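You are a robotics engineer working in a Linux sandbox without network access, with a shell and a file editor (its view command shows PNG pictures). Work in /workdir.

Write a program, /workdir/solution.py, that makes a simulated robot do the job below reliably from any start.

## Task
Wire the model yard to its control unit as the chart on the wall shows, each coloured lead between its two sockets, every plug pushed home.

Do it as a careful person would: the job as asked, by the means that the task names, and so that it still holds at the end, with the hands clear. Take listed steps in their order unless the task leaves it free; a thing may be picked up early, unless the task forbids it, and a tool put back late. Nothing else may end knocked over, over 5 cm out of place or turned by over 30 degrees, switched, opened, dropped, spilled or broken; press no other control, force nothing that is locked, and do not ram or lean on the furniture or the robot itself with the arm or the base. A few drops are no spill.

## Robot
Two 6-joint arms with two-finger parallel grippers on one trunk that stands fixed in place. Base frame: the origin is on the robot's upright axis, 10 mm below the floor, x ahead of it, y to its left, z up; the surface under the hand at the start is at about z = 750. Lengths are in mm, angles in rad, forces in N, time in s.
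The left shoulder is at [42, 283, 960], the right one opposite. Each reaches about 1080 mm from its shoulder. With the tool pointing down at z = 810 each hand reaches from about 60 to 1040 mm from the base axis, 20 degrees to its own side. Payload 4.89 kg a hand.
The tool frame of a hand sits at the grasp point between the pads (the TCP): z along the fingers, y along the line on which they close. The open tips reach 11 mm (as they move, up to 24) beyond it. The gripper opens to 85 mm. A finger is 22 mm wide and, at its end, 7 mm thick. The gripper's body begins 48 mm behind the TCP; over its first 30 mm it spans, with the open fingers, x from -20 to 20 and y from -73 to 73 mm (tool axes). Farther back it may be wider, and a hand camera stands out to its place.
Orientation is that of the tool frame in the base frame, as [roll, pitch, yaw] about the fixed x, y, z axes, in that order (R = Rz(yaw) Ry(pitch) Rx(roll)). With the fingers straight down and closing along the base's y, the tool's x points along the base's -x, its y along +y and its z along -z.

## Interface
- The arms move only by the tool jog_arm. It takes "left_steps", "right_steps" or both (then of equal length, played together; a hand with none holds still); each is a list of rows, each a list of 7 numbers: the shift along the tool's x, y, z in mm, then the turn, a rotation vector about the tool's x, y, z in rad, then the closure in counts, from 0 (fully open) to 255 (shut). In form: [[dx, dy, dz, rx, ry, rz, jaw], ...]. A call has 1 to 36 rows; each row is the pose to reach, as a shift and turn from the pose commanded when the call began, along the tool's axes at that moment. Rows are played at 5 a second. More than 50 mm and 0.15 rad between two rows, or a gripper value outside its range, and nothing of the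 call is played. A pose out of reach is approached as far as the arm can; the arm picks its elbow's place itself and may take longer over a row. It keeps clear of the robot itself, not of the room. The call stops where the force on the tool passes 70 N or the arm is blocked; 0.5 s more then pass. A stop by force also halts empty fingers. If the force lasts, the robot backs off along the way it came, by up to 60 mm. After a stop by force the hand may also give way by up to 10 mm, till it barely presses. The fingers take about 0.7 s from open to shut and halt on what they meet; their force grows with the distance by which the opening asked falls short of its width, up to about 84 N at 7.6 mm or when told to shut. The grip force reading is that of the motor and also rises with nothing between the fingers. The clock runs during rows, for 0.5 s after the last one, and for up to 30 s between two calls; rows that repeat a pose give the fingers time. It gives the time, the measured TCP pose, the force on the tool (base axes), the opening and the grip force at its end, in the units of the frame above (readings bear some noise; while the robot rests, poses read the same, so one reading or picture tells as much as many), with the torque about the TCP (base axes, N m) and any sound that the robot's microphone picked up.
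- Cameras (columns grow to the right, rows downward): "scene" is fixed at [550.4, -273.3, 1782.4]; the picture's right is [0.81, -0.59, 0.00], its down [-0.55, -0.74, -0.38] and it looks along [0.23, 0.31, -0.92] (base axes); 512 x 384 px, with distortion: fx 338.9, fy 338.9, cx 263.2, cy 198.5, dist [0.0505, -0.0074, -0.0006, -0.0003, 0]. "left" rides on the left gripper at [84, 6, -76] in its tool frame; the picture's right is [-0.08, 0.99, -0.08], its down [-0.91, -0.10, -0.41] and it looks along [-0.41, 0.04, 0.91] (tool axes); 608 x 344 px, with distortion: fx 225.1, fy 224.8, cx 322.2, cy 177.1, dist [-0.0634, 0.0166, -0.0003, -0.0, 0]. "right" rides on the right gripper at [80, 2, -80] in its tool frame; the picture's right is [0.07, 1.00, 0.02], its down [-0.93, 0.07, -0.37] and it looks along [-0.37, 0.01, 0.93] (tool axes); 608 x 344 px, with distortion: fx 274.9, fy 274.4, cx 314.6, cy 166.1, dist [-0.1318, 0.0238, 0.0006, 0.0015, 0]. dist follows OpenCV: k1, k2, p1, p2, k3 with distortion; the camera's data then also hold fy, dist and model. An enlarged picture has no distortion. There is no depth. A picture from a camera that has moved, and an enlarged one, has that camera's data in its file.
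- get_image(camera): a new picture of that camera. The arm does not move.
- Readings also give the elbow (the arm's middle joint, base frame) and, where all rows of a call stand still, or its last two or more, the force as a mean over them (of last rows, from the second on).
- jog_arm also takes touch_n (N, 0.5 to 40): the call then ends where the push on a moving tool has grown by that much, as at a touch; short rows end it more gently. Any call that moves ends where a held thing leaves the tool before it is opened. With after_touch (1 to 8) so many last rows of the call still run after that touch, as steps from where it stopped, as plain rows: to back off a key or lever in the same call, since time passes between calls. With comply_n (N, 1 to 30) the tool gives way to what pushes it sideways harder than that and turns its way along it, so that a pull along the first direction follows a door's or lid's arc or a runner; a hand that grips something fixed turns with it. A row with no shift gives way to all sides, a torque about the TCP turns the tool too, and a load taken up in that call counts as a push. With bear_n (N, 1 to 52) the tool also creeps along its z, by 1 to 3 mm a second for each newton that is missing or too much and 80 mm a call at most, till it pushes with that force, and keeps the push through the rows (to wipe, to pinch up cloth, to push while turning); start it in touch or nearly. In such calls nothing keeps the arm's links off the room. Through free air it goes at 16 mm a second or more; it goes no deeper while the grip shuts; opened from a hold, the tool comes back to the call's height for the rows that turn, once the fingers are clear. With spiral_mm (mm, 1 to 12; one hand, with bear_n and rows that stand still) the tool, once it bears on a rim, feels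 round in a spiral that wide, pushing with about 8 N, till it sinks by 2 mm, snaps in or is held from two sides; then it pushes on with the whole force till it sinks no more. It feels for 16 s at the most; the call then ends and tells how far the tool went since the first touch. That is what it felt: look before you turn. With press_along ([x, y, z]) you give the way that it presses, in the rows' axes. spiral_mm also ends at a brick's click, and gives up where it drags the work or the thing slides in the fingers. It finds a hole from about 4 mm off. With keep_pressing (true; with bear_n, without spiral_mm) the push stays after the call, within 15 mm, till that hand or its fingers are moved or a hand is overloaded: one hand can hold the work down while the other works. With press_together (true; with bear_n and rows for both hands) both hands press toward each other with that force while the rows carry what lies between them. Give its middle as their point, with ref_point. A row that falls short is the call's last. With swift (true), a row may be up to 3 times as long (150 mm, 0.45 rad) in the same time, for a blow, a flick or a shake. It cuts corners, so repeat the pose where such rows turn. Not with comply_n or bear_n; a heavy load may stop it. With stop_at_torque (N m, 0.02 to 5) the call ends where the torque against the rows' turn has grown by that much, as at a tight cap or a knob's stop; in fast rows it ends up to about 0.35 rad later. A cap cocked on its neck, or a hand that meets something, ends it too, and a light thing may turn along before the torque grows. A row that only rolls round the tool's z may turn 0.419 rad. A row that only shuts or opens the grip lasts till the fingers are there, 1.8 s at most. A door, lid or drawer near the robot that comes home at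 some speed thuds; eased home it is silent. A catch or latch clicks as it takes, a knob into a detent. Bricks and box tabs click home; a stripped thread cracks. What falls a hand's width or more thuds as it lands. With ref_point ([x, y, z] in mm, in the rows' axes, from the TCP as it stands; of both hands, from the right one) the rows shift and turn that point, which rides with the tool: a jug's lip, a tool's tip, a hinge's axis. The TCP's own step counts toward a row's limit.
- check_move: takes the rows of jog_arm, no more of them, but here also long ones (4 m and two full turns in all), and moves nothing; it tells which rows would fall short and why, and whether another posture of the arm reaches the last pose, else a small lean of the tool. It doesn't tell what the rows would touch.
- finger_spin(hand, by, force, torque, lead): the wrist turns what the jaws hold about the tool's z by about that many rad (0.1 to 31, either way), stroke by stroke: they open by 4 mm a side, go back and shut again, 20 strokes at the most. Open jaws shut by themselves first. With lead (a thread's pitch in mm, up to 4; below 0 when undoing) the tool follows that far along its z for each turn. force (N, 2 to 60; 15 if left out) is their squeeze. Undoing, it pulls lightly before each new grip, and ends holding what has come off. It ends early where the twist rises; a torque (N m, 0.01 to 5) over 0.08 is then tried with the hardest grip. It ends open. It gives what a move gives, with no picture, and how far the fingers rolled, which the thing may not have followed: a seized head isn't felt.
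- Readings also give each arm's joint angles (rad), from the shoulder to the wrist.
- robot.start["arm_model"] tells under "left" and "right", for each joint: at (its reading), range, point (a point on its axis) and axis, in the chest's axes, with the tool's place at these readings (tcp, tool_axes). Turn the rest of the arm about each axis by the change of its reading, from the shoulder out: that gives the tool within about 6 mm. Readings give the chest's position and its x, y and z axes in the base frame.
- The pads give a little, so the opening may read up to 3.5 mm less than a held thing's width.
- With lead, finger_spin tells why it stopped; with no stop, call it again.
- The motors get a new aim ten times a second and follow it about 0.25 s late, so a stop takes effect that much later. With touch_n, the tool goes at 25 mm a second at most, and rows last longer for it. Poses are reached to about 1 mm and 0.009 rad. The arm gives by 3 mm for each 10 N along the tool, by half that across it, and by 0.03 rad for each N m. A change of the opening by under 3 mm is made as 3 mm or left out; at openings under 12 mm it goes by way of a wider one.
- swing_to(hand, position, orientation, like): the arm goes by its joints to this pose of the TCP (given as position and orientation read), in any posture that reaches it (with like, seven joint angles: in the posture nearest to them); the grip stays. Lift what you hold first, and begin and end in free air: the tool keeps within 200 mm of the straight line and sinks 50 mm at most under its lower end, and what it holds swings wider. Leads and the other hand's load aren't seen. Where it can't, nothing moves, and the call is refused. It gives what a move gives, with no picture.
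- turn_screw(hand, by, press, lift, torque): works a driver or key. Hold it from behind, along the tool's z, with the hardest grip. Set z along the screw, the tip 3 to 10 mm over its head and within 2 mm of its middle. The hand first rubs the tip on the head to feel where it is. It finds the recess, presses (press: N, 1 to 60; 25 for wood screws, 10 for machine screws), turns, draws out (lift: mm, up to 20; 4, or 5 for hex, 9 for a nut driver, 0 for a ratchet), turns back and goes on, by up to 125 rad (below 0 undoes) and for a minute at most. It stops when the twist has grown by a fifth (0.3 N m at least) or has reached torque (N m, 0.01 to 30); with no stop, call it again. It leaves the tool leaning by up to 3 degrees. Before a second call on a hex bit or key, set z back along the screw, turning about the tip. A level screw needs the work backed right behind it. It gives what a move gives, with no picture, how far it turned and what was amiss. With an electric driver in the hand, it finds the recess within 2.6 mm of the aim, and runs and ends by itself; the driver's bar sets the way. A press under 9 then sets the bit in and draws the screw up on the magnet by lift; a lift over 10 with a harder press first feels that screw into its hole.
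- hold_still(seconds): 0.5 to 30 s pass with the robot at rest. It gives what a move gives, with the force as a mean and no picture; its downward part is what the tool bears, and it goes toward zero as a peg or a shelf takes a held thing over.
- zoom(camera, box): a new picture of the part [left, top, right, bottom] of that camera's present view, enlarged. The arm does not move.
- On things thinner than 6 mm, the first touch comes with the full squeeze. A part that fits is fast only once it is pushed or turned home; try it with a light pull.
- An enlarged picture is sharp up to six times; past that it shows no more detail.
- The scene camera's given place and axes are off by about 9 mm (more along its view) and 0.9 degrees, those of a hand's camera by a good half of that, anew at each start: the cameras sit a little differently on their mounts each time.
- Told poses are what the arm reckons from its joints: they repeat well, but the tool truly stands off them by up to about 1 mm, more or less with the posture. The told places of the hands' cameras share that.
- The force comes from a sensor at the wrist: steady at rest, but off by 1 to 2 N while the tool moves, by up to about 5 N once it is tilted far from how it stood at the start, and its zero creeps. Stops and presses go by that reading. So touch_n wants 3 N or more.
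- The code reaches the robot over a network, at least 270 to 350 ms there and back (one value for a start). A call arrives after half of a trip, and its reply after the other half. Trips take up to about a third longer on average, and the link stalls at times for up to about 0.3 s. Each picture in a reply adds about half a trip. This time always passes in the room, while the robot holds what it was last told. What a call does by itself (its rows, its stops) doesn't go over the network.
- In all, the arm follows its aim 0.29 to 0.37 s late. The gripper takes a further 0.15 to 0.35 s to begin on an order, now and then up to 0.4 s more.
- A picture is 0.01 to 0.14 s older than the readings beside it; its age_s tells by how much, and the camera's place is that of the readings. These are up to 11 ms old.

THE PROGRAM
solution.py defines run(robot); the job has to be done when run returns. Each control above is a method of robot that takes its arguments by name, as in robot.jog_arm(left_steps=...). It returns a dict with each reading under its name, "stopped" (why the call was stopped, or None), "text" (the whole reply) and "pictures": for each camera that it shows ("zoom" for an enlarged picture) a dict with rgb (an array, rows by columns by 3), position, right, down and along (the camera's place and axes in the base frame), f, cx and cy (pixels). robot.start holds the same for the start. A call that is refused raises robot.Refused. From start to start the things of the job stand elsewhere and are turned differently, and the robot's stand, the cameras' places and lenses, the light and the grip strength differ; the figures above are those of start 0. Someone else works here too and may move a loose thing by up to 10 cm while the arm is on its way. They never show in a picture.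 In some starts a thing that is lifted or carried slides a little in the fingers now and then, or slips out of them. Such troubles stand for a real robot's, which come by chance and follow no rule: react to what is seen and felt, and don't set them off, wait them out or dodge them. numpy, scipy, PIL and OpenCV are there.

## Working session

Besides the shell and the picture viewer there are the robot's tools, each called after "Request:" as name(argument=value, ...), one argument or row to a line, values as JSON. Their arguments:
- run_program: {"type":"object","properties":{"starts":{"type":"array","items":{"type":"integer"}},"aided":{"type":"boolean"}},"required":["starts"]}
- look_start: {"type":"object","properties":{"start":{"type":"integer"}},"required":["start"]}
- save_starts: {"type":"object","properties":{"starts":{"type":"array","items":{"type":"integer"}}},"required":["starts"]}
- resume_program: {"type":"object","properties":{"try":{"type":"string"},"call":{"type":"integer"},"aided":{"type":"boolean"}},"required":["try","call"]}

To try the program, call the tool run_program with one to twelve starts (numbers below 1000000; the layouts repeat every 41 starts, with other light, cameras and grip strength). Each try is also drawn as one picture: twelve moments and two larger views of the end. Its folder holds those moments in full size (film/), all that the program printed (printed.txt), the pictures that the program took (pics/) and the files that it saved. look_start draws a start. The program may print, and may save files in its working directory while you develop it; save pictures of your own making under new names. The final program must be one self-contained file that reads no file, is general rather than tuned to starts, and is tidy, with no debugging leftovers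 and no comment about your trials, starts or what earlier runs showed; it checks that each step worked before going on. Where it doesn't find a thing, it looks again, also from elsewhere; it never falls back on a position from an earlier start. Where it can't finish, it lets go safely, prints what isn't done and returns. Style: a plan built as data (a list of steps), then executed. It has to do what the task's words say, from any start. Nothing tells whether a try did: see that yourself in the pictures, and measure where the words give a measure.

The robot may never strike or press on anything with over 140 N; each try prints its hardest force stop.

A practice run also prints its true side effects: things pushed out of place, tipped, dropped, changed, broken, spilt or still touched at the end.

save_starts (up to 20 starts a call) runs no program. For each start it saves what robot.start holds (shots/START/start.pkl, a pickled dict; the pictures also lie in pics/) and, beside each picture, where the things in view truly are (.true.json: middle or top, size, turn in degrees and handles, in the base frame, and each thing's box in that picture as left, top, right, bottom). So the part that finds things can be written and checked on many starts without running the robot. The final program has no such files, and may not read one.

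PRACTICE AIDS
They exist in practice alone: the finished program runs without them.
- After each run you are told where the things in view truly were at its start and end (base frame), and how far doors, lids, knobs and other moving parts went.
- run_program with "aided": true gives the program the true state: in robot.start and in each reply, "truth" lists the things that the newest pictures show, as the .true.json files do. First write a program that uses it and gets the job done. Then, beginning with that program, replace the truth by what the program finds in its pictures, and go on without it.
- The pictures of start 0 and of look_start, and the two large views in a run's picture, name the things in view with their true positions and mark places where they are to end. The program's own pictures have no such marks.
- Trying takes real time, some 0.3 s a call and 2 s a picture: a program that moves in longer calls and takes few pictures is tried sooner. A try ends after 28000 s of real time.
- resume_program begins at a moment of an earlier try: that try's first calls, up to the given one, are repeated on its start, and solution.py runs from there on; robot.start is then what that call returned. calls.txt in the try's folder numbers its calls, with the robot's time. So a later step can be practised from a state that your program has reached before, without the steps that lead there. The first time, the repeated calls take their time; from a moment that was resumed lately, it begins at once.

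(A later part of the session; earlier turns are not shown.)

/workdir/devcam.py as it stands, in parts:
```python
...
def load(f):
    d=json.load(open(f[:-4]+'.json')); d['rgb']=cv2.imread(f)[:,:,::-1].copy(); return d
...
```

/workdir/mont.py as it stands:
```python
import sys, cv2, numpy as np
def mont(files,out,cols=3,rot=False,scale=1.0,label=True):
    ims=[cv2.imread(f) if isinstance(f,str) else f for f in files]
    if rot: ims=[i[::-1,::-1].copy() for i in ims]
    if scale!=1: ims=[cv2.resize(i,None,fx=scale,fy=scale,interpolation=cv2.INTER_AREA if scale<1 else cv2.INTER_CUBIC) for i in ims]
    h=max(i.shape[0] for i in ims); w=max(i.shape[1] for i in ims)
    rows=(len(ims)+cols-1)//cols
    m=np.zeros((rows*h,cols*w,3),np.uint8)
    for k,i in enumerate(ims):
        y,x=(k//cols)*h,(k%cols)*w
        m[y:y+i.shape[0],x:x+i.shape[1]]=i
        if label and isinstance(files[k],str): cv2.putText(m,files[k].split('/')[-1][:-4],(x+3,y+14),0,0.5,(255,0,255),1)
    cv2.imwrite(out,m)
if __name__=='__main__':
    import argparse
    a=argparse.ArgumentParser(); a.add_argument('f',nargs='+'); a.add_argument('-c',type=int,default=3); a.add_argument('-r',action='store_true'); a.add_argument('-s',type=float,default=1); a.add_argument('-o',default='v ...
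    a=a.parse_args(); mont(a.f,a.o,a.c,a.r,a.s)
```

```bash
cd /workdir; mkdir -p src; cat > src/a_base.py <<'EOF'
"""Wires the model yard to its control unit as the chart on the wall shows."""
from dataclasses import dataclass
from itertools import permutations

import cv2
import numpy as np
from scipy import ndimage
from scipy.optimize import least_squares, linear_sum_assignment, minimize
from scipy.spatial import cKDTree
from scipy.spatial.transform import Rotation

HANDS = {"left": 1, "right": -1}                # which way each hand's side lies
UP = np.array([0.0, 0.0, 1.0])
FINGERS_DOWN = np.diag([-1.0, 1.0, -1.0])
OPEN, SHUT = 85.0, 0.0                          # openings, mm


class Trouble(Exception):
    """A step did not work."""


# ---------------------------------------------------------------- geometry

def unit(v):
    return v / np.linalg.norm(v, axis=-1, keepdims=True)


def wrap(angle):
    return (angle + np.pi) % (2 * np.pi) - np.pi


def heading(yaw):
    return np.array([np.cos(yaw), np.sin(yaw), 0.0])


def turn(yaw, pitch=0.0, roll=0.0):
    """Axes (forward, left, up) of a thing with this heading and its nose raised by pitch."""
    return Rotation.from_euler("ZYX", [yaw, -pitch, roll]).as_matrix()


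def angles_of(axes):
    yaw, down, roll = Rotation.from_matrix(axes).as_euler("ZYX")
    return np.array([yaw, -down, roll])


def pose(point, yaw=0.0, pitch=0.0, roll=0.0):
    """A hand's pose. With all angles 0 the fingers point down and the camera looks ahead."""
    return np.array([*point, yaw, pitch, roll], float)


def raised(at, height):
    return np.array([at[0], at[1], height, *at[3:]])


def other(hand):
    return "right" if hand == "left" else "left"


def meet(origins, rays):
    """The point nearest to all the rays."""
    across = [np.eye(3) - np.outer(r, r) for r in rays]
    return np.linalg.solve(sum(across), sum(a @ o for a, o in zip(across, origins)))


class View:
    """A picture with its camera; fix is the camera's mounting error (shift, turn)."""

    def __init__(self, shot, fix=np.zeros(6)):
        told = np.array([shot["right"], shot["down"], shot["along"]], float).T
        self.shot, self.rgb = shot, shot["rgb"]
        self.origin = np.array(shot["position"], float) + told @ fix[:3]
        self.axes = told @ Rotation.from_rotvec(fix[3:]).as_matrix()
        self.lens = np.array([[shot["f"], 0, shot["cx"]],
                              [0, shot.get("fy", shot["f"]), shot["cy"]], [0, 0, 1.0]])
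        self.dist = np.array(shot.get("dist", np.zeros(5)), float)
        self.size = np.array(self.rgb.shape[1::-1])

    def project(self, points):
        q = (np.asarray(points, float) - self.origin) @ self.axes
        depth = np.maximum(q[..., 2], 1e-3)
        x, y = np.clip(q[..., 0] / depth, -9, 9), np.clip(q[..., 1] / depth, -9, 9)
        k1, k2, p1, p2, _ = self.dist
        r2 = np.minimum(x * x + y * y, 4.0)
        bend = 1 + k1 * r2 + k2 * r2 * r2
        u = x * bend + 2 * p1 * x * y + p2 * (r2 + 2 * x * x)
        v = y * bend + 2 * p2 * x * y + p1 * (r2 + 2 * y * y)
        return np.stack([u, v], -1) * np.diag(self.lens)[:2] + self.lens[:2, 2]

    def rays(self, pixels):
        flat = cv2.undistortPoints(np.array(pixels, float).reshape(-1, 1, 2), self.lens, self.dist)
        return unit(np.c_[flat[:, 0], np.ones(len(flat))] @ self.axes.T)

    def on_plane(self, pixels, point, normal):
        rays = self.rays(pixels)
        return self.origin + rays * ((point - self.origin) @ normal / (rays @ normal))[:, None]

    def shows(self, points, margin=0):
        pixels = self.project(points)
        return np.all((pixels >= margin) & (pixels <= self.size - 1 - margin), -1)

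    def sample(self, grid, image=None):
        """What the picture (or an image of its size) shows at a grid of points."""
        pixels = self.project(grid).astype(np.float32)
        image = self.rgb if image is None else image
        return cv2.remap(image, pixels[..., 0], pixels[..., 1], cv2.INTER_LINEAR)


def grid(origin, down, rows, right, columns):
    return origin + np.asarray(rows)[:, None, None] * down + np.asarray(columns)[None, :, None] * right


# ---------------------------------------------------------------- the robot

class Rig:
    """Moves the hands by poses in the base frame and takes corrected pictures."""

    def __init__(self, robot):
        self.robot, self.reading = robot, robot.start
        self.opening = {hand: OPEN for hand in HANDS}
        self.fix = {camera: np.zeros(6) for camera in (*HANDS, "scene")}
        self.first = {hand: (robot.start["pictures"].get(hand) or self.shot(hand), self.at(hand))
                      for hand in HANDS}

    def at(self, hand):
        tool = Rotation.from_euler("xyz", self.reading[hand + "_orientation"]).as_matrix()
        return pose(self.reading[hand + "_position"], *angles_of(tool @ FINGERS_DOWN))

    def width(self, hand):
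        return self.reading[hand + "_grip_width"]

    def force(self, hand):
        return np.array(self.reading[hand + "_ft_force"])

    def rows(self, hand, poses):
        here = self.at(hand)
        tool = turn(*here[3:]) @ FINGERS_DOWN
        jaw = float(np.clip(255 * (1 - self.opening[hand] / OPEN), 0, 255))
        return [[*map(float, tool.T @ (p[:3] - here[:3])),
                 *map(float, Rotation.from_matrix(tool.T @ turn(*p[3:]) @ FINGERS_DOWN).as_rotvec()), jaw]
                for p in poses]

    def play(self, hand, poses, **options):
        self.reading = self.robot.jog_arm(**{hand + "_steps": self.rows(hand, poses)}, **options)
        return self.reading["stopped"]

    def path(self, hand, goals, step):
        poses, last = [], self.at(hand)
        for goal in goals:
            count = int(max(np.linalg.norm(goal[:3] - last[:3]) / step,
                            np.abs(goal[3:] - last[3:]).sum() / 0.13)) + 1
            poses += [last + (goal - last) * (k + 1) / count for k in range(count)]
            last = goal
        return poses

    def move(self, hand, *goals, step=40.0, opening=None, **options):
        """Goes through the goals on straight lines; gives the reason if it was stopped."""
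        if opening is not None:
            self.opening[hand] = opening
        poses = self.path(hand, goals, step)
        for start in range(0, len(poses), 22):
            stopped = self.play(hand, poses[start:start + 22], **options)
            if stopped:
                return stopped
        return None

    def grip(self, hand, opening):
        self.opening[hand] = opening
        self.play(hand, [self.at(hand)] * 2)
        return self.width(hand)

    def shot(self, camera):
        return self.robot.get_image(camera=camera)["pictures"][camera]

    def camera(self, hand, at=None):
        """The hand's camera as it stands with the hand at this pose (its picture is stale)."""
        shot, then = self.first[hand]
        at = self.at(hand) if at is None else at
        since = turn(*at[3:]) @ turn(*then[3:]).T
        moved = {key: since @ shot[key] for key in ("right", "down", "along")}
        moved["position"] = at[:3] + since @ (shot["position"] - then[:3])
        return View({**shot, **moved}, self.fix[hand])

    def look(self, hand, points=None, margin=12):
        """A new picture; with points, enlarged around them."""
        if points is None:
            return View(self.shot(hand), self.fix[hand])
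        camera = self.camera(hand)
        pixels = camera.project(points).reshape(-1, 2)
        low = np.clip(pixels.min(0) - margin, 0, camera.size - 40)
        high = np.clip(pixels.max(0) + margin, low + 40, camera.size)
        reply = self.robot.zoom(camera=hand, box=[int(v) for v in (*low, *high)])
        return View(reply["pictures"]["zoom"], self.fix[hand])

    def facing(self, hand, point, distance, yaw, pitch=0.0, roll=0.0):
        """The pose from which the hand's camera looks straight at the point."""
        camera = self.camera(hand, pose(np.zeros(3), yaw, pitch, roll))
        return pose(point - distance * camera.axes[:, 2] - camera.origin, yaw, pitch, roll)
EOF
cat > src/b_yard.py <<'EOF'


# ---------------------------------------------------------------- the sockets

ROW = np.array([6, 5, 4, 2.5, 1.5, 0.5, -0.5, -1.5, -2.5, -4, -5, -6])    # in pitches, from the left
CONTROL, YARD = range(3, 9), (0, 1, 2, 9, 10, 11)


def find_rings(rgb):
    """Middles of the light, elliptic rings with a dark hole."""
    grey = cv2.GaussianBlur(rgb.astype(np.float32).mean(2), (0, 0), 0.7)
    grey = cv2.resize(grey, None, fx=2, fy=2, interpolation=cv2.INTER_CUBIC)
    found = []
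    for level in np.geomspace(28, 190, 16):
        outlines, tree = cv2.findContours((grey > level).astype(np.uint8), cv2.RETR_CCOMP, cv2.CHAIN_APPROX_NONE)
        for outline, (_, _, child, parent) in zip(outlines, tree[0] if outlines else []):
            if parent >= 0 or child < 0 or tree[0][child][0] >= 0 or not 24 < len(outline) < 1500:
                continue
            disc, hole = cv2.moments(outline), cv2.moments(outlines[child])
            if not 0.02 * disc["m00"] < hole["m00"] < 0.5 * disc["m00"]:
                continue
            middle = np.array([disc["m10"], disc["m01"]]) / disc["m00"]
            spread = 4 * np.array([[disc["mu20"], disc["mu11"]], [disc["mu11"], disc["mu02"]]]) / disc["m00"]
            rounded = np.linalg.cholesky(np.linalg.inv(spread))
            uneven = np.linalg.norm((outline[:, 0] - middle) @ rounded, axis=1).std()
            offset = np.linalg.norm((np.array([hole["m10"], hole["m01"]]) / hole["m00"] - middle) @ rounded)
            if uneven < 0.05 and offset < 0.2:
                found.append([*((middle - 0.5) / 2), np.sqrt(disc["m00"] / np.pi) / 2])
    found, rings = np.array(found).reshape(-1, 3), []
    while len(found):
        same = np.linalg.norm(found[:, :2] - found[0, :2], axis=1) < found[0, 2] / 2
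        if same.sum() >= 3:
            rings.append(np.median(found[same, :2], 0))
        found = found[~same]
    return np.array(rings).reshape(-1, 2)


def number_rings(views):
    """Which socket each ring in these pictures (from one place) is: {socket: ray}."""
    rings = [(view, find_rings(view.rgb)) for view in views]
    rays = np.vstack([np.zeros((0, 3))] + [view.rays(pixels) for view, pixels in rings if len(pixels)])
    rays = rays[rays[:, 2] < -0.1]
    level = rays[:, :2] / -rays[:, 2:]
    best = {}
    for a, b in permutations(level, 2):
        if a[1] - b[1] < 0.03 or abs(a[0] - b[0]) > a[1] - b[1]:
            continue
        for first in range(len(ROW) - 3):
            pitch = (a - b) / (ROW[first] - ROW[first + 3])
            off = np.linalg.norm(a + np.outer(ROW - ROW[first], pitch)[:, None] - level, axis=2)
            hits = np.flatnonzero(off.min(1) < 0.17 * np.linalg.norm(pitch))
            if len(hits) > len(best):
                best = {k: rays[off[k].argmin()] for k in hits}
    return best if len(best) >= 8 else {}


@dataclass
class Yard:
    """The row of sockets, and the table in front of it."""
    sockets: np.ndarray

    def __post_init__(self):
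        step, self.middle = np.polyfit(ROW, self.sockets, 1)
        self.pitch = np.linalg.norm(step)
        self.yaw = np.arctan2(-step[0], step[1])
        self.inward, self.left = heading(self.yaw), heading(self.yaw + np.pi / 2)
        self.scale = self.pitch / 48.0
        self.table = self.middle[2] - 44.0 * self.scale

    def point(self, out, side, height):
        """The point that far out from the face, to the left of the middle, and over the table."""
        return raised(self.middle - out * self.inward + side * self.left, self.table + height)

    def out(self, point):
        return (self.middle - point[..., :3]) @ self.inward

    def side(self, point):
        return (point[..., :3] - self.middle) @ self.left


def sight_sockets(view, sockets, reach):
    """[(socket, pixel)] for the rings seen within reach (mm) of where they are expected."""
    sights = []
    for pixel in find_rings(view.rgb):
        off = np.linalg.norm(np.cross(sockets - view.origin, view.rays(pixel)[0]), axis=1)
        if off.min() < reach:
            sights.append((off.argmin(), pixel))
    return sights


def adjust(sockets, pictures):
    """Fits the sockets and the cameras' mounting errors to [(hand, shot, sights)]."""
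    def unpack(x):
        return x[12:].reshape(-1, 3), dict(zip(HANDS, x[:12].reshape(2, 6) * [1, 1, 1, 1e-3, 1e-3, 1e-3]))

    def misses(x):
        points, fix = unpack(x)
        result = []
        for hand, shot, sights in pictures:
            view, seen = View(shot, fix[hand]), points[[k for k, _ in sights]]
            mm = (seen - view.origin) @ view.axes[:, 2] / shot["f"]
            result.append((view.project(seen) - [pixel for _, pixel in sights]) * mm[:, None])
        return np.vstack(result).ravel()

    def residuals(x):
        points = unpack(x)[0]
        step, middle = np.polyfit(ROW, points, 1)
        return np.r_[misses(x), 0.02 * x[:12], 0.05 * (points - middle - np.outer(ROW, step)).ravel()]

    x = least_squares(residuals, np.r_[np.zeros(12), sockets.ravel()], loss="soft_l1", f_scale=0.4).x
    return *unpack(x), np.sqrt(np.mean(misses(x) ** 2))
EOF
cat > src/x_exp1.py <<'EOF'


class Job:
    def __init__(self, robot):
        self.rig = Rig(robot)
        self.yard = None

    def find_yard(self):
        rig = self.rig
        for ahead, shift, pitch in ((560, -60, 0.55), (500, -60, 0.6), (620, -100, 0.55), (560, 20, 0.45)):
            rays, origins = [], []
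            for hand, side in HANDS.items():
                rig.move(hand, pose([ahead, shift + 190 * side, 1040], 0, pitch), opening=SHUT)
            for hand in HANDS:
                views = [View(rig.robot.zoom(camera=hand, box=[left, 90, left + 280, 250])["pictures"]["zoom"])
                         for left in (50, 280)]
                rays.append(number_rings(views))
                origins.append(views[0].origin)
            both = sorted(set(rays[0]) & set(rays[1]))
            if len(both) >= 4:
                step, middle = np.polyfit(ROW[both], [meet(origins, [r[k] for r in rays]) for k in both], 1)
                self.yard = Yard(middle + np.outer(ROW, step))
                if 0.8 < self.yard.scale < 1.2:
                    return
        raise Trouble("the row of sockets was not found")

    def park(self, hand):
        self.rig.move(hand, pose([430, 330 if hand == "left" else -330, 1040]))

    def calibrate(self):
        rig, yard, pictures = self.rig, self.yard, []
        for hand, side in HANDS.items():
            self.park(other(hand))
            for along, distance, yaw, pitch, roll in (
                    (3.5, 230, 0, 0.55, 0), (3.5, 230, -0.7, 0.25, 0), (3.0, 210, 0, 0.0, 0), (0.5, 230, 0.7, 0.25, 0),
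                    (0, 230, 0, 0.55, 0), (-1.0, 210, 0, 0.0, 0), (-1.5, 230, -0.7, 0.25, 0)):
                target = yard.middle + side * along * yard.pitch * yard.left
                rig.move(hand, rig.facing(hand, target, distance, yard.yaw + side * yaw, pitch, side * roll), opening=SHUT)
                view = rig.look(hand, yard.sockets[np.abs(ROW - side * along) <= 2.6], 16)
                sights = sight_sockets(view, yard.sockets, 22)
                if sights:
                    pictures.append((hand, view.shot, sights))
        sockets, fix, miss = adjust(yard.sockets, pictures)
        DUMP['cal'] = (yard.sockets, pictures)
        print('cal', [len(p[2]) for p in pictures], miss, fix, sockets - yard.sockets)
        rig.fix.update(fix)
        self.yard = Yard(sockets)
        DUMP['fix'] = fix; DUMP['sockets'] = sockets


def main(robot):
    job = Job(robot); rig = job.rig
    job.find_yard(); job.calibrate(); yard = job.yard
    print(yard.out(yard.sockets), yard.side(yard.sockets), yard.sockets[:, 2], yard.pitch)
    truth = [t for t in robot.start['truth'] if t['name'] == 'orange plug']
    def say(tag, h='right'):
        r = rig.reading; a = rig.at(h)
        print(tag, 'out %.1f side %.1f z %.1f' % (yard.out(a), yard.side(a), a[2]), a[3:], 'F', rig.force(h), r[h + '_moment'], 'w', rig.width(h), r['stopped'],
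              [l for l in r['text'].split('\n') if not l.startswith(('left', 'right', 'chest', 'time'))])
    h = 'right'
    spot = pose(yard.point(60, -250, 60), yard.yaw)
    rig.move(h, raised(spot, yard.table + 150), spot, opening=SHUT); say('above')
    rig.move(h, raised(spot, yard.table + 30)); say('above')
    rig.move(h, raised(spot, yard.table + 10), step=1.0, touch_n=4); say('touch')
    rig.reading = robot.hold_still(seconds=0.5); say('still')
    ztouch = rig.at(h)[2] + 0.3 * rig.force(h)[2]
    print('ztouch', ztouch, 'table guess', yard.table, truth[0]['foot_top_z'])
    rig.move(h, spot)
    for t, k in zip(truth, (8, 11)):
        yaw = np.radians(t['yaw'] + 90); c = np.array(t['centre'])
        g = pose(c - 1.5 * heading(yaw), yaw); g[2] = ztouch + 1.0
        rig.move(h, raised(rig.at(h), g[2] + 90), raised(g, g[2] + 90), raised(g, g[2] + 30), opening=26); say('hover')
        rig.look(h); rig.look(h, [c - 30 * heading(yaw), c + 30 * heading(yaw)])
        rig.move(h, g, step=4, touch_n=5); say('down')
        rig.look(h, [c - 30 * heading(yaw), c + 30 * heading(yaw)])
        rig.grip(h, SHUT); say('grip')
        gz = rig.at(h)[2] - t['centre'][2]
        rig.look(h, [c - 30 * heading(yaw), c + 30 * heading(yaw)])
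        s = yard.sockets[k]
        pre = pose(s - 32 * yard.inward + gz * UP, yard.yaw)
        rig.move(h, raised(g, pre[2] + 10), pre - pose(25 * yard.inward), pre, step=20); say('pre')
        rig.move(h, pre); say('pre')
        rig.look(h); rig.look(h, [s - 50 * yard.inward, s + 10 * UP])
        f = rig.facing('left', s - 20 * yard.inward, 380, yard.yaw - 1.0, 0.6)
        rig.move('left', f); rig.look('left', [s - 50 * yard.inward, s + 10 * UP])
        for d in (26, 24, 22, 20, 18, 16, 14, 12, 10, 8):
            stop = rig.robot.jog_arm(right_steps=[[-2.0 if d < 26 else -6.0, 0, 0, 0, 0, 0, 255]] * 3)
            rig.reading = stop; say('push %d' % d)
            if np.linalg.norm(rig.force(h)) > 35: break
        rig.look(h, [s - 50 * yard.inward, s + 10 * UP]); rig.look('left', [s - 50 * yard.inward, s + 10 * UP])
        f = -rig.force(h) @ yard.inward
        rig.reading = rig.robot.jog_arm(right_steps=[[f * 0.13, 0, 0, 0, 0, 0, 255]] * 3); say('relax')
        rig.grip(h, 24); say('open')
        rig.look(h, [s - 50 * yard.inward, s + 10 * UP])
        rig.move(h, raised(rig.at(h), pre[2] + 60)); say('up')
        rig.look(h, [s - 50 * yard.inward, s + 10 * UP]); rig.look('left', [s - 50 * yard.inward, s + 10 * UP])
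        truth = [t for t in robot.get_image(camera='left')['truth'] if t['name'] == 'orange plug']; print(truth)
        break
EOF
cat > src/z_dev.py <<'EOF'


import pickle, time, traceback
DUMP = {}
np.set_printoptions(precision=3, suppress=True, linewidth=200)


class Spy:
    def __init__(self, robot):
        self._r = robot; self.start = robot.start; self.Refused = robot.Refused; self.calls = []; self.last = robot.start

    def __getattr__(self, name):
        def call(**kw):
            r = getattr(self._r, name)(**kw)
            if 'left_position' in r: self.last = r
            self.calls.append(dict(name=name, kw=kw, reply={k: v for k, v in r.items()}, state={k: v for k, v in self.last.items() if k not in ('pictures', 'truth', 'text')}, wall=time.time()))
            return r
        return call


def run(robot):
    spy = Spy(robot); DUMP['spy'] = spy
    try:
        main(spy)
    except Exception:
        print(traceback.format_exc())
    del DUMP['spy']
    DUMP['calls'] = spy.calls; DUMP['start'] = robot.start
    pickle.dump(DUMP, open('dump.pkl', 'wb'))
    open('log.txt', 'w').write('\n'.join(LOG))


LOG = []
def print(*a):
    LOG.append('[%d] ' % len(DUMP['spy'].calls if 'spy' in DUMP else []) + ' '.join(str(x) for x in a))
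EOF
cat src/a_base.py src/b_yard.py src/x_exp1.py src/z_dev.py > solution.py; python3 -c "
import solution as S, pickle,time
for s in range(12):
    L=pickle.load(open(f'runs/004_start{s}/log.pkl','rb'))
    t=time.time()
    print(s,[[int(k) for k in sorted(S.number_rings([S.View(L[k][2]) for k in ks]))] for ks in ((1,2),(4,5))],time.time()-t)
"
```

```text
0 [[0, 1, 2, 3, 4, 5, 6, 7, 8, 9, 10, 11], [2, 3, 4, 5, 6, 7, 8, 9, 10, 11]] 0.15524768829345703
1 [[0, 1, 2, 3, 4, 5, 6, 7, 8, 9, 10], [2, 3, 4, 5, 6, 7, 8, 9, 10, 11]] 0.16863608360290527
2 [[0, 1, 2, 3, 4, 5, 6, 7, 8, 9], [0, 1, 2, 3, 4, 5, 6, 7, 8, 9, 10, 11]] 0.1669154167175293
3 [[0, 1, 2, 3, 4, 5, 6, 7, 8, 9, 10, 11], [0, 1, 2, 3, 4, 5, 6, 7, 8, 9, 10, 11]] 0.22777152061462402
4 [[0, 1, 2, 3, 4, 5, 6, 7], [0, 1, 2, 3, 4, 5, 6, 7, 8, 9, 10, 11]] 0.2034463882446289
5 [[0, 1, 2, 3, 4, 5, 6, 7, 8, 9, 10, 11], [0, 1, 2, 3, 4, 5, 6, 7, 8, 9, 10, 11]] 0.2933082580566406
6 [[0, 1, 2, 3, 4, 5, 6, 7, 8, 9, 10, 11], [0, 1, 2, 3, 4, 5, 6, 7, 8, 9, 10, 11]] 0.27506208419799805
7 [[0, 1, 2, 3, 4, 5, 6, 7, 8, 9], [3, 4, 5, 6, 7, 8, 9, 10, 11]] 0.27838659286499023
8 [[0, 1, 2, 3, 4, 5, 6, 7, 8, 9, 10, 11], [1, 2, 3, 4, 5, 6, 7, 8, 9, 10, 11]] 0.24861526489257812
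9 [[0, 1, 2, 3, 4, 5, 6, 7, 8, 9], [0, 1, 2, 3, 4, 5, 6, 7, 8, 9, 10, 11]] 0.27381443977355957
10 [[0, 1, 2, 3, 4, 5, 6, 7, 8], [0, 1, 2, 3, 4, 5, 6, 7, 8, 9, 10, 11]] 0.24912142753601074
11 [[0, 1, 2, 3, 4, 5, 6, 7], [0, 1, 2, 3, 4, 5, 6, 7, 8, 9, 10, 11]] 0.23344802856445312
```

Request:
run_program(
  starts=[0],
  aided=true,
)

```text
start 0: the program ran to its end; ended at 108 s after 73 calls; force stops 0; side effects: none; picture: runs/005_start0/film.png
truly, at the start (base frame, mm): green lead middle [583.0, 282.0, 752.0]; green plug middle [695.0, 267.0, 756.0], turned -112.0 degrees; green plug middle [675.0, 215.0, 756.0], turned -112.0 degrees; red lead middle [594.0, 66.0, 752.0]; red plug middle [692.0, 124.0, 756.0], turned -74.0 degrees; red plug middle [708.0, 71.0, 756.0], turned -74.0 degrees; yellow lead middle [630.0, -17.0, 752.0]; yellow plug middle [748.0, 36.0, 756.0], turned -71.0 degrees; yellow plug middle [725.0, -37.0, 756.0], turned -76.0 degrees; blue lead middle [710.0, -90.0, 752.0]; blue plug middle [821.0, -68.0, 756.0], turned -93.0 degrees; blue plug middle [818.0, -125.0, 756.0], turned -96.0 degrees; orange lead middle [650.0, -241.0, 752.0]; orange plug middle [751.0, -188.0, 756.0], turned -77.0 degrees; orange plug middle [764.0, -243.0, 756.0], turned -77.0 degrees; white lead middle [629.0, -368.0, 752.0]
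truly, at the end (base frame, mm): green lead middle [583.0, 282.0, 752.0]; red lead middle [594.0, 66.0, 752.0]; red plug middle [708.0, 71.0, 756.0], turned -74.0 degrees; yellow lead middle [630.0, -17.0, 752.0]; yellow plug middle [748.0, 36.0, 756.0], turned -71.0 degrees; yellow plug middle [725.0, -37.0, 756.0], turned -76.0 degrees; blue lead middle [710.0, -90.0, 752.0]; blue plug middle [821.0, -68.0, 756.0], turned -93.0 degrees; blue plug middle [818.0, -125.0, 756.0], turned -96.0 degrees; orange lead middle [740.0, -154.0, 765.0]; orange plug middle [874.0, -148.0, 795.0], turned -82.0 degrees; orange plug middle [784.0, -258.0, 756.0], turned -132.0 degrees; white lead middle [629.0, -368.0, 752.0]; white plug middle [724.0, -306.0, 756.0], turned -71.0 degrees; white plug middle [742.0, -359.0, 756.0], turned -71.0 degrees
```

```bash
cd /workdir; cut -c1-260 runs/005_start0/log.txt; python3 mont.py -r $(ls runs/005_start0/pics/*.png | tail -15)
```

```text
[36] cal [5, 5, 5, 5, 6, 5, 5, 5, 5, 5, 5, 6, 5, 5] 0.1429297279665214 {'left': array([  3.025,   1.244, -11.887,   0.   ,  -0.002,  -0.003]), 'right': array([-2.713,  5.711, -5.401,  0.001,  0.002, -0.002])} [[ 1.396  1.265  2.507]
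 [ 1.114  1.268  2.855]
 [ 0.35   1.029  3.518]
 [-1.084  0.692  4.751]
 [-1.751  0.555  5.265]
 [-2.446  0.244  5.898]
 [-3.305 -0.059  6.672]
 [-3.95  -0.382  7.155]
 [-4.596 -0.6    7.721]
 [-5.642 -1.154  8.93 ]
 [-6.517 -1.461  9.719]
 [-7.154 -1.605 10.414]]
[36] [ 0.248 -0.238 -0.211  0.11   0.026 -0.004  0.125  0.046 -0.047 -0.079  0.068 -0.045] [ 299.329  249.596  199.691  124.899   75.082   25.096  -24.857  -74.861 -124.761 -199.825 -249.78  -299.608] [796.193 795.833 795.789 795.96  795.765 795.691 795.757 79
[37] above out 59.9 side -250.9 z 810.9 [ 0.149 -0.003 -0.005] F [ 0.1 -0.9  0.6] [0.14, 0.01, 0.01] w 0.0 None []
[38] above out 60.1 side -249.3 z 779.7 [0.14  0.002 0.002] F [ 0.2 -0.1  0.3] [0.01, 0.01, 0.02] w 0.0 None []
[39] touch out 59.9 side -249.3 z 774.6 [0.14  0.002 0.002] F [ 0.  -0.6  1.3] [0.06, -0.03, 0.02] w 0.0 stopped in row 10 (right hand): the force on the tool changed by as much as was asked; the commanded pose now lies on the row's line, as far along as the t
[40] still out 60.0 side -249.3 z 774.6 [0.14  0.004 0.002] F [-0.1 -0.3  0.7] [0.03, -0.02, 0.01] w 0.0 None []
[40] ztouch 774.8100000000001 table guess 749.9556569879385 [750.0, 762.0]
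[42] hover out 143.0 side -147.2 z 805.8 [ 0.227 -0.002  0.004] F [-0.3 -0.5  0.2] [0.06, -0.06, 0.02] w 26.0 None []
[45] down out 142.7 side -147.4 z 775.3 [ 0.227  0.004 -0.002] F [ 0.1 -0.3  0.4] [0.04, 0.0, 0.02] w 26.0 None []
[47] grip out 142.7 side -147.4 z 775.3 [ 0.227  0.004 -0.002] F [ 0.  -0.4  0.3] [0.05, -0.03, 0.03] w 12.1 None []
[49] pre out 31.9 side -124.7 z 813.8 [ 0.145 -0.004 -0.002] F [-0.1  0.1  0.2] [-0.02, -0.02, 0.0] w 12.1 None []
[50] pre out 31.7 side -124.7 z 814.8 [ 0.145 -0.004 -0.002] F [-0.4 -0.3  0. ] [0.04, -0.07, -0.01] w 12.1 None []
[55] push 26 out 25.8 side -124.4 z 814.9 [ 0.145 -0.004 -0.002] F [-0.4 -0.3  0. ] [0.05, -0.07, 0.01] w 12.1 None []
[56] push 24 out 23.8 side -125.1 z 815.0 [ 0.145 -0.004 -0.002] F [-1.5  0.2 -0.1] [-0.02, -0.09, 0.01] w 12.1 None []
[57] push 22 out 22.3 side -125.0 z 814.9 [ 0.145 -0.005 -0.002] F [-2.6 -0.5 -0.2] [0.01, 0.06, -0.01] w 12.1 None []
[58] push 20 out 21.1 side -124.8 z 814.5 [ 0.146 -0.009 -0.002] F [-4.2 -1.4 -1.7] [0.05, 0.12, -0.01] w 12.1 None []
[59] push 18 out 19.6 side -125.2 z 814.6 [ 0.146 -0.007 -0.002] F [-7.5 -1.9 -1.8] [0.03, 0.1, -0.01] w 12.1 None []
[60] push 16 out 18.1 side -125.2 z 814.4 [ 0.146 -0.007 -0.002] F [-7.9 -2.1 -0.8] [0.03, 0.13, -0.01] w 12.1 None []
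[61] push 14 out 16.2 side -124.9 z 814.7 [ 0.146 -0.007 -0.002] F [-7.9 -2.1 -0.7] [0.03, 0.13, -0.01] w 12.1 None ['heard: snap']
[62] push 12 out 15.0 side -125.1 z 814.5 [ 0.146 -0.007 -0.004] F [-11.9  -2.9   0.1] [0.03, 0.05, -0.01] w 12.1 None []
[63] push 10 out 14.9 side -125.0 z 814.6 [ 0.145 -0.012 -0.004] F [-19.9  -4.8   1.6] [0.03, 0.1, -0.01] w 12.1 None []
[64] push 8 out 14.9 side -125.0 z 814.7 [ 0.145 -0.016 -0.004] F [-24.4  -5.8   2. ] [-0.01, 0.16, -0.01] w 12.1 None []
[67] relax out 14.9 side -125.0 z 814.5 [ 0.145 -0.009 -0.004] F [-15.5  -4.1   2.6] [0.05, 0.11, -0.01] w 12.1 None []
[68] open out 15.0 side -125.1 z 814.5 [ 0.145 -0.009 -0.004] F [-0.4 -0.1  0. ] [0.01, -0.07, 0.0] w 24.4 None []
[70] up out 11.6 side -124.7 z 874.9 [ 0.146  0.003 -0.004] F [ 0.2 -0.4 -0.1] [0.06, 0.02, 0.0] w 24.4 None []
[73] [{'name': 'orange plug', 'centre': [874.0, -148.0, 795.0], 'size': [12.0, 12.0, 47.0], 'yaw': -82.0, 'tilt': 89, 'foot_top_z': [789.0, 801.0]}, {'name': 'orange plug', 'centre': [784.0, -258.0, 756.0], 'size': [12.0, 12.0, 47.0], 'yaw': -132.0, 'tilt': 90
```

View /workdir/view/m.png

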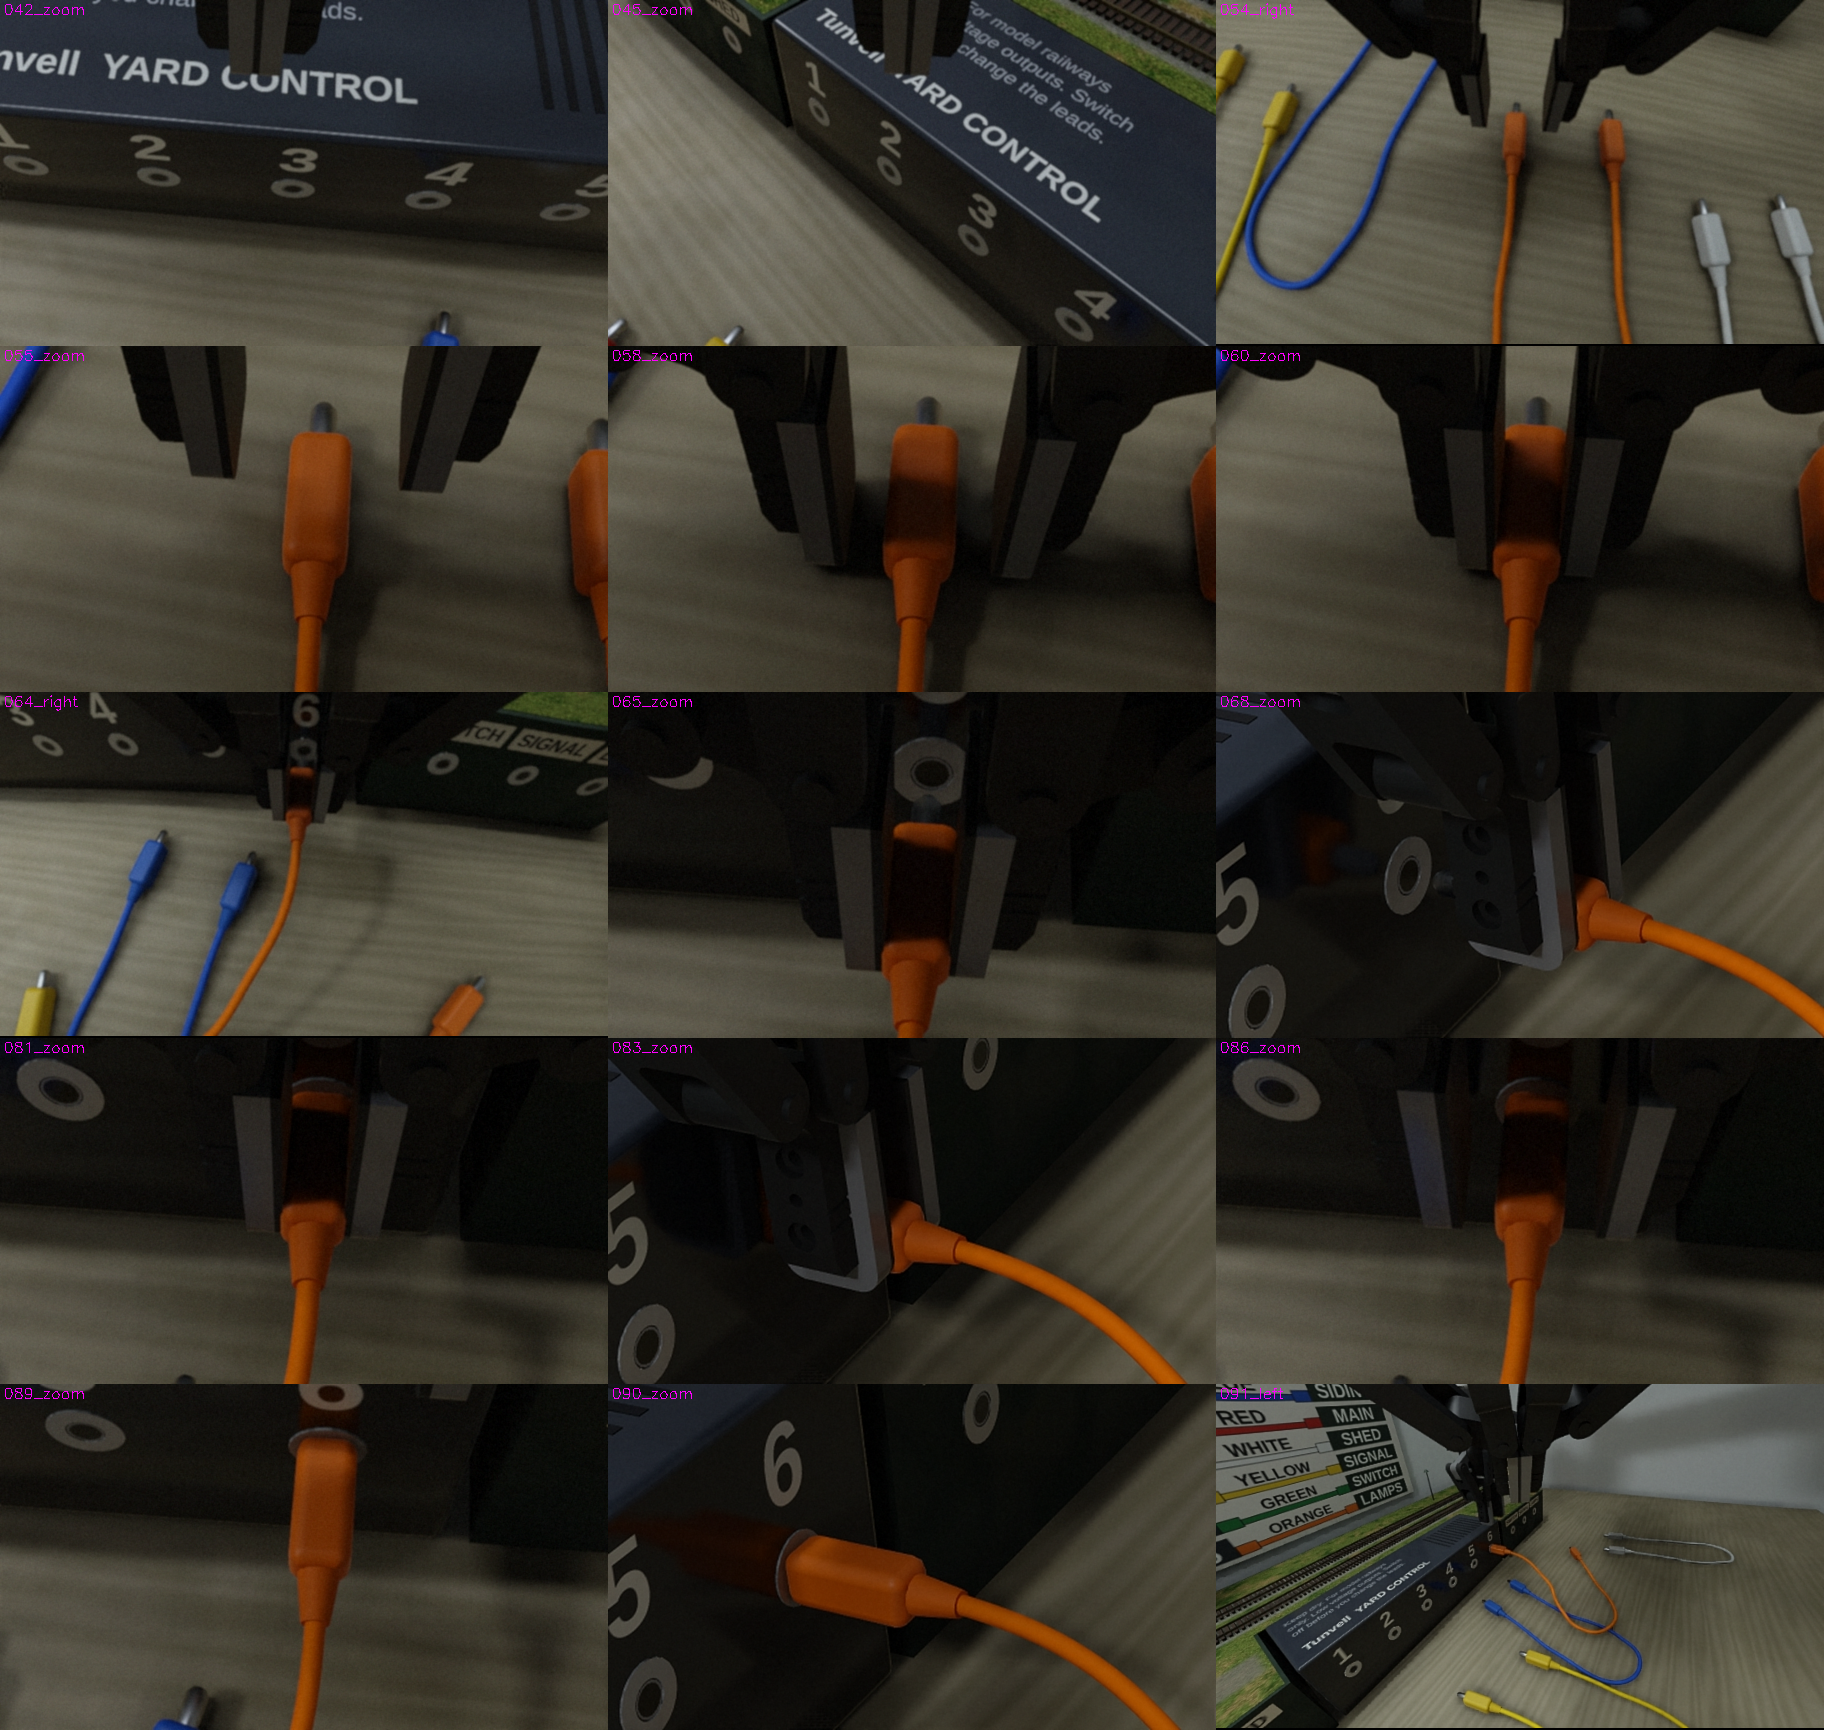

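```bash
cd /workdir; python3 - <<'EOF'
import pickle
d=pickle.load(open('runs/005_start0/dump.pkl','rb'))
print(d['sockets'][:,2].round(2))
print(d['calls'][38]['reply']['stopped']); print([k for k in d['calls'][60]['reply']], d['calls'][60]['reply']['heard'])
c=d['calls']; print('wall',c[-1]['wall']-c[0]['wall'])
src=open('src/x_exp1.py').read()
job=src[:src.index('def main')]
open('src/x_job0.py','w').write(job)
open('src/x_exp2.py','w').write(f'''
def main(robot):
    job = Job(robot); rig = job.rig
    rig.fix.update({{k: np.array(v) for k, v in { {k:v.tolist() for k,v in d['fix'].items()} }.items()}})
    yard = Yard(np.array({d['sockets'].tolist()}))
    rig.opening = dict(left=0, right=0)
'''+'''
    def say(tag, h='right'):
        r = rig.reading; a = rig.at(h)
        print(tag, 'out %.1f side %.1f z %.1f' % (yard.out(a), yard.side(a), a[2]), 'F', rig.force(h) @ turn(yard.yaw), 'w', rig.width(h), bool(r['stopped']), r.get('heard'))
    h = 'right'; s = yard.sockets[8]
    def trial(dy, dz, pitch=0, yaw=0):
        A = turn(yard.yaw + yaw, pitch)
        tip = s - 4 * yard.inward + dy * yard.left + (dz - 0.5) * UP
        pre = pose(tip - A @ [24.5, 0, -19.3], yard.yaw + yaw, pitch)
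        rig.move(h, pre, step=6); rig.move(h, pre); say('== %s' % [dy, dz, pitch, yaw])
        rig.move(h, pre + pose(19 * yard.inward), step=1.2, touch_n=16); say('   in')
        rig.move(h, pre, step=2); say('   out')
    for t in [(0, 0), (1, 0), (-1.7, 0), (2.5, 0), (0, 1.5), (0, -1.5), (0, 2.5), (0, -2.5), (3.5, 0), (0, 0, 0, 0.1), (0, 0, 0.08), (0, 0, -0.16)]:
        trial(*t)
    rig.look('left', [s - 50 * yard.inward, s + 10 * UP])
    rig.move('left', rig.facing('left', yard.point(200, -120, 130), 520, yard.yaw - 1.45, 0.8))
    for z in (100, 160, 220, 280, 340):
        rig.move(h, pose(yard.point(120, -150, z), yard.yaw), step=20)
        rig.look('left', [yard.point(400, -150, 0), yard.point(0, -150, 0), yard.point(200, -150, 360)])
    rig.move(h, pose(yard.point(120, -150, 70), yard.yaw), step=20)
    rig.look('left', [yard.point(400, -150, 0), yard.point(0, -150, 0), yard.point(200, -150, 360)])
''')
EOF
cat src/a_base.py src/b_yard.py src/x_job0.py src/x_exp2.py src/z_dev.py > solution.py
```

```text
[796.19 795.83 795.79 795.96 795.77 795.69 795.76 795.53 795.39 795.54
 795.62 795.61]
stopped in row 10 (right hand): the force on the tool changed by as much as was asked; the commanded pose now lies on the row's line, as far along as the tool got
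['stopped', 'text', 'time', 'left_position', 'left_orientation', 'left_ft_force', 'left_mean force', 'left_moment', 'left_grip_width', 'left_finger_force', 'left_joint angles', 'left_elbow', 'right_position', 'right_orientation', 'right_ft_force', 'right_mean force', 'right_moment', 'right_grip_width', 'right_finger_force', 'right_joint angles', 'right_elbow', "right joints allow a turn about the tool's z of", 'chest position', 'chest axes', 'heard', 'truth', 'pictures'] snap
wall 105.75138926506042
```

Request:
resume_program(
  try="005_start0",
  call=53,
  aided=true,
)

```text
start 0: the program ran to its end; ended at 199 s after 64 calls; force stops 0; side effects: orange lead a is still touched; picture: runs/006_start0/film.png
truly, at the start (base frame, mm): green lead middle [583.0, 282.0, 752.0]; green plug middle [695.0, 267.0, 756.0], turned -112.0 degrees; green plug middle [675.0, 215.0, 756.0], turned -112.0 degrees; red lead middle [594.0, 66.0, 752.0]; red plug middle [692.0, 124.0, 756.0], turned -74.0 degrees; red plug middle [708.0, 71.0, 756.0], turned -74.0 degrees; yellow lead middle [630.0, -17.0, 752.0]; yellow plug middle [748.0, 36.0, 756.0], turned -71.0 degrees; yellow plug middle [725.0, -37.0, 756.0], turned -76.0 degrees; blue lead middle [710.0, -90.0, 752.0]; blue plug middle [821.0, -68.0, 756.0], turned -93.0 degrees; blue plug middle [818.0, -125.0, 756.0], turned -96.0 degrees; orange lead middle [650.0, -241.0, 752.0]; orange plug middle [751.0, -188.0, 756.0], turned -77.0 degrees; orange plug middle [764.0, -243.0, 756.0], turned -77.0 degrees; white lead middle [629.0, -368.0, 752.0]
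truly, at the end (base frame, mm): green lead middle [583.0, 282.0, 752.0]; green plug middle [695.0, 267.0, 756.0], turned -112.0 degrees; green plug middle [675.0, 215.0, 756.0], turned -112.0 degrees; red lead middle [594.0, 66.0, 752.0]; red plug middle [692.0, 124.0, 756.0], turned -74.0 degrees; red plug middle [708.0, 71.0, 756.0], turned -74.0 degrees; yellow lead middle [630.0, -17.0, 752.0]; yellow plug middle [748.0, 36.0, 756.0], turned -71.0 degrees; yellow plug middle [725.0, -37.0, 756.0], turned -76.0 degrees; blue lead middle [710.0, -90.0, 752.0]; blue plug middle [821.0, -68.0, 756.0], turned -93.0 degrees; blue plug middle [818.0, -125.0, 756.0], turned -96.0 degrees; orange lead middle [668.0, -212.0, 763.0]; orange plug middle [775.0, -188.0, 801.0], turned -82.0 degrees; orange plug middle [773.0, -259.0, 756.0], turned -103.0 degrees; white lead middle [629.0, -368.0, 752.0]
```

```bash
cd /workdir; cut -c1-200 runs/006_start0/log.txt | grep -v '   out out.*w 12.[01] False None'; python3 mont.py -r $(ls runs/006_start0/pics/*.png | tail -6)
```

```text
[4] == [0, 0, 0, 0] out 28.4 side -124.8 z 813.9 F [-0.171 -0.48   0.2  ] w 12.1 False None
[5]    in out 15.3 side -124.9 z 814.5 F [-1.175 -0.434  0.2  ] w 12.1 True snap
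[6]    out out 27.4 side -124.9 z 814.3 F [ 0.183 -0.128 -0.7  ] w 12.1 False pop
[8] == [1, 0, 0, 0] out 28.9 side -123.8 z 813.9 F [ 0.056 -0.311 -0.3  ] w 12.1 False None
[9]    in out 14.9 side -124.8 z 814.6 F [-3.258 -1.545  2.8  ] w 12.1 True snap
[10]    out out 28.0 side -122.9 z 813.3 F [ 0.125 -0.524  0.   ] w 12.1 False pop
[12] == [-1.7, 0, 0, 0] out 27.8 side -126.8 z 814.2 F [ 0.253 -0.34   0.2  ] w 12.1 False None
[13]    in out 15.0 side -125.0 z 814.6 F [-1.175 -0.434  0.2  ] w 12.1 True snap
[14]    out out 28.2 side -127.2 z 814.4 F [0.425 0.14  0.   ] w 12.1 False pop
[16] == [2.5, 0, 0, 0] out 28.8 side -122.2 z 814.3 F [-0.468 -0.437  0.5  ] w 12.1 False None
[17]    in out 24.7 side -121.9 z 814.0 F [-2.025 -0.714  0.5  ] w 12.1 True None
[20] == [0, 1.5, 0, 0] out 28.4 side -124.9 z 815.8 F [ 0.154 -0.326 -0.2  ] w 12.1 False None
[21]    in out 15.1 side -125.0 z 814.3 F [-1.911 -0.63  -0.2  ] w 12.1 True snap
[22]    out out 27.7 side -124.8 z 817.3 F [0.113 0.084 0.2  ] w 12.1 False pop
[24] == [0, -1.5, 0, 0] out 28.3 side -124.3 z 812.7 F [ 0.21  -0.637  0.1  ] w 12.1 False None
[25]    in out 20.6 side -125.1 z 814.2 F [ 5.119 -0.244  1.6  ] w 12.1 True None
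[28] == [0, 2.5, 0, 0] out 28.7 side -124.7 z 816.4 F [ 0.07  -0.212  0.3  ] w 12.1 False None
[29]    in out 15.1 side -125.2 z 814.5 F [-1.699 -0.56  -2.   ] w 12.1 True snap
[30]    out out 27.4 side -124.0 z 819.7 F [-0.058 -0.396  0.1  ] w 12.1 False pop
[32] == [0, -2.5, 0, 0] out 28.8 side -124.9 z 811.1 F [ 0.027 -0.509  0.   ] w 12.1 False None
[33]    in out 24.1 side -124.8 z 812.4 F [-0.538 -0.224 -0.2  ] w 12.1 True None
[36] == [3.5, 0, 0, 0] out 28.8 side -121.4 z 814.9 F [ 0.125 -0.524  0.3  ] w 12.1 False None
[37]    in out 24.5 side -121.2 z 814.2 F [-0.541 -0.932  0.4  ] w 12.1 True None
[40] == [0, 0, 0, 0.1] out 28.7 side -126.4 z 814.9 F [ 0.   0.  -0.1] w 12.1 False None
[41]    in out 18.5 side -127.4 z 814.5 F [-1.557 -0.278  1.9  ] w 12.1 True None
[44] == [0, 0, 0.08, 0] out 29.5 side -124.8 z 812.0 F [ 0.056 -0.311  0.3  ] w 12.1 False None
[45]    in out 24.2 side -124.6 z 811.9 F [ 0.437 -0.468  0.6  ] w 12.1 True None
[48] == [0, 0, -0.16, 0] out 25.2 side -124.8 z 818.0 F [ 0.183 -0.128 -0.6  ] w 12.1 False None
[49]    in out 17.0 side -124.9 z 817.6 F [-1.812 -0.644  0.9  ] w 12.1 True None
```

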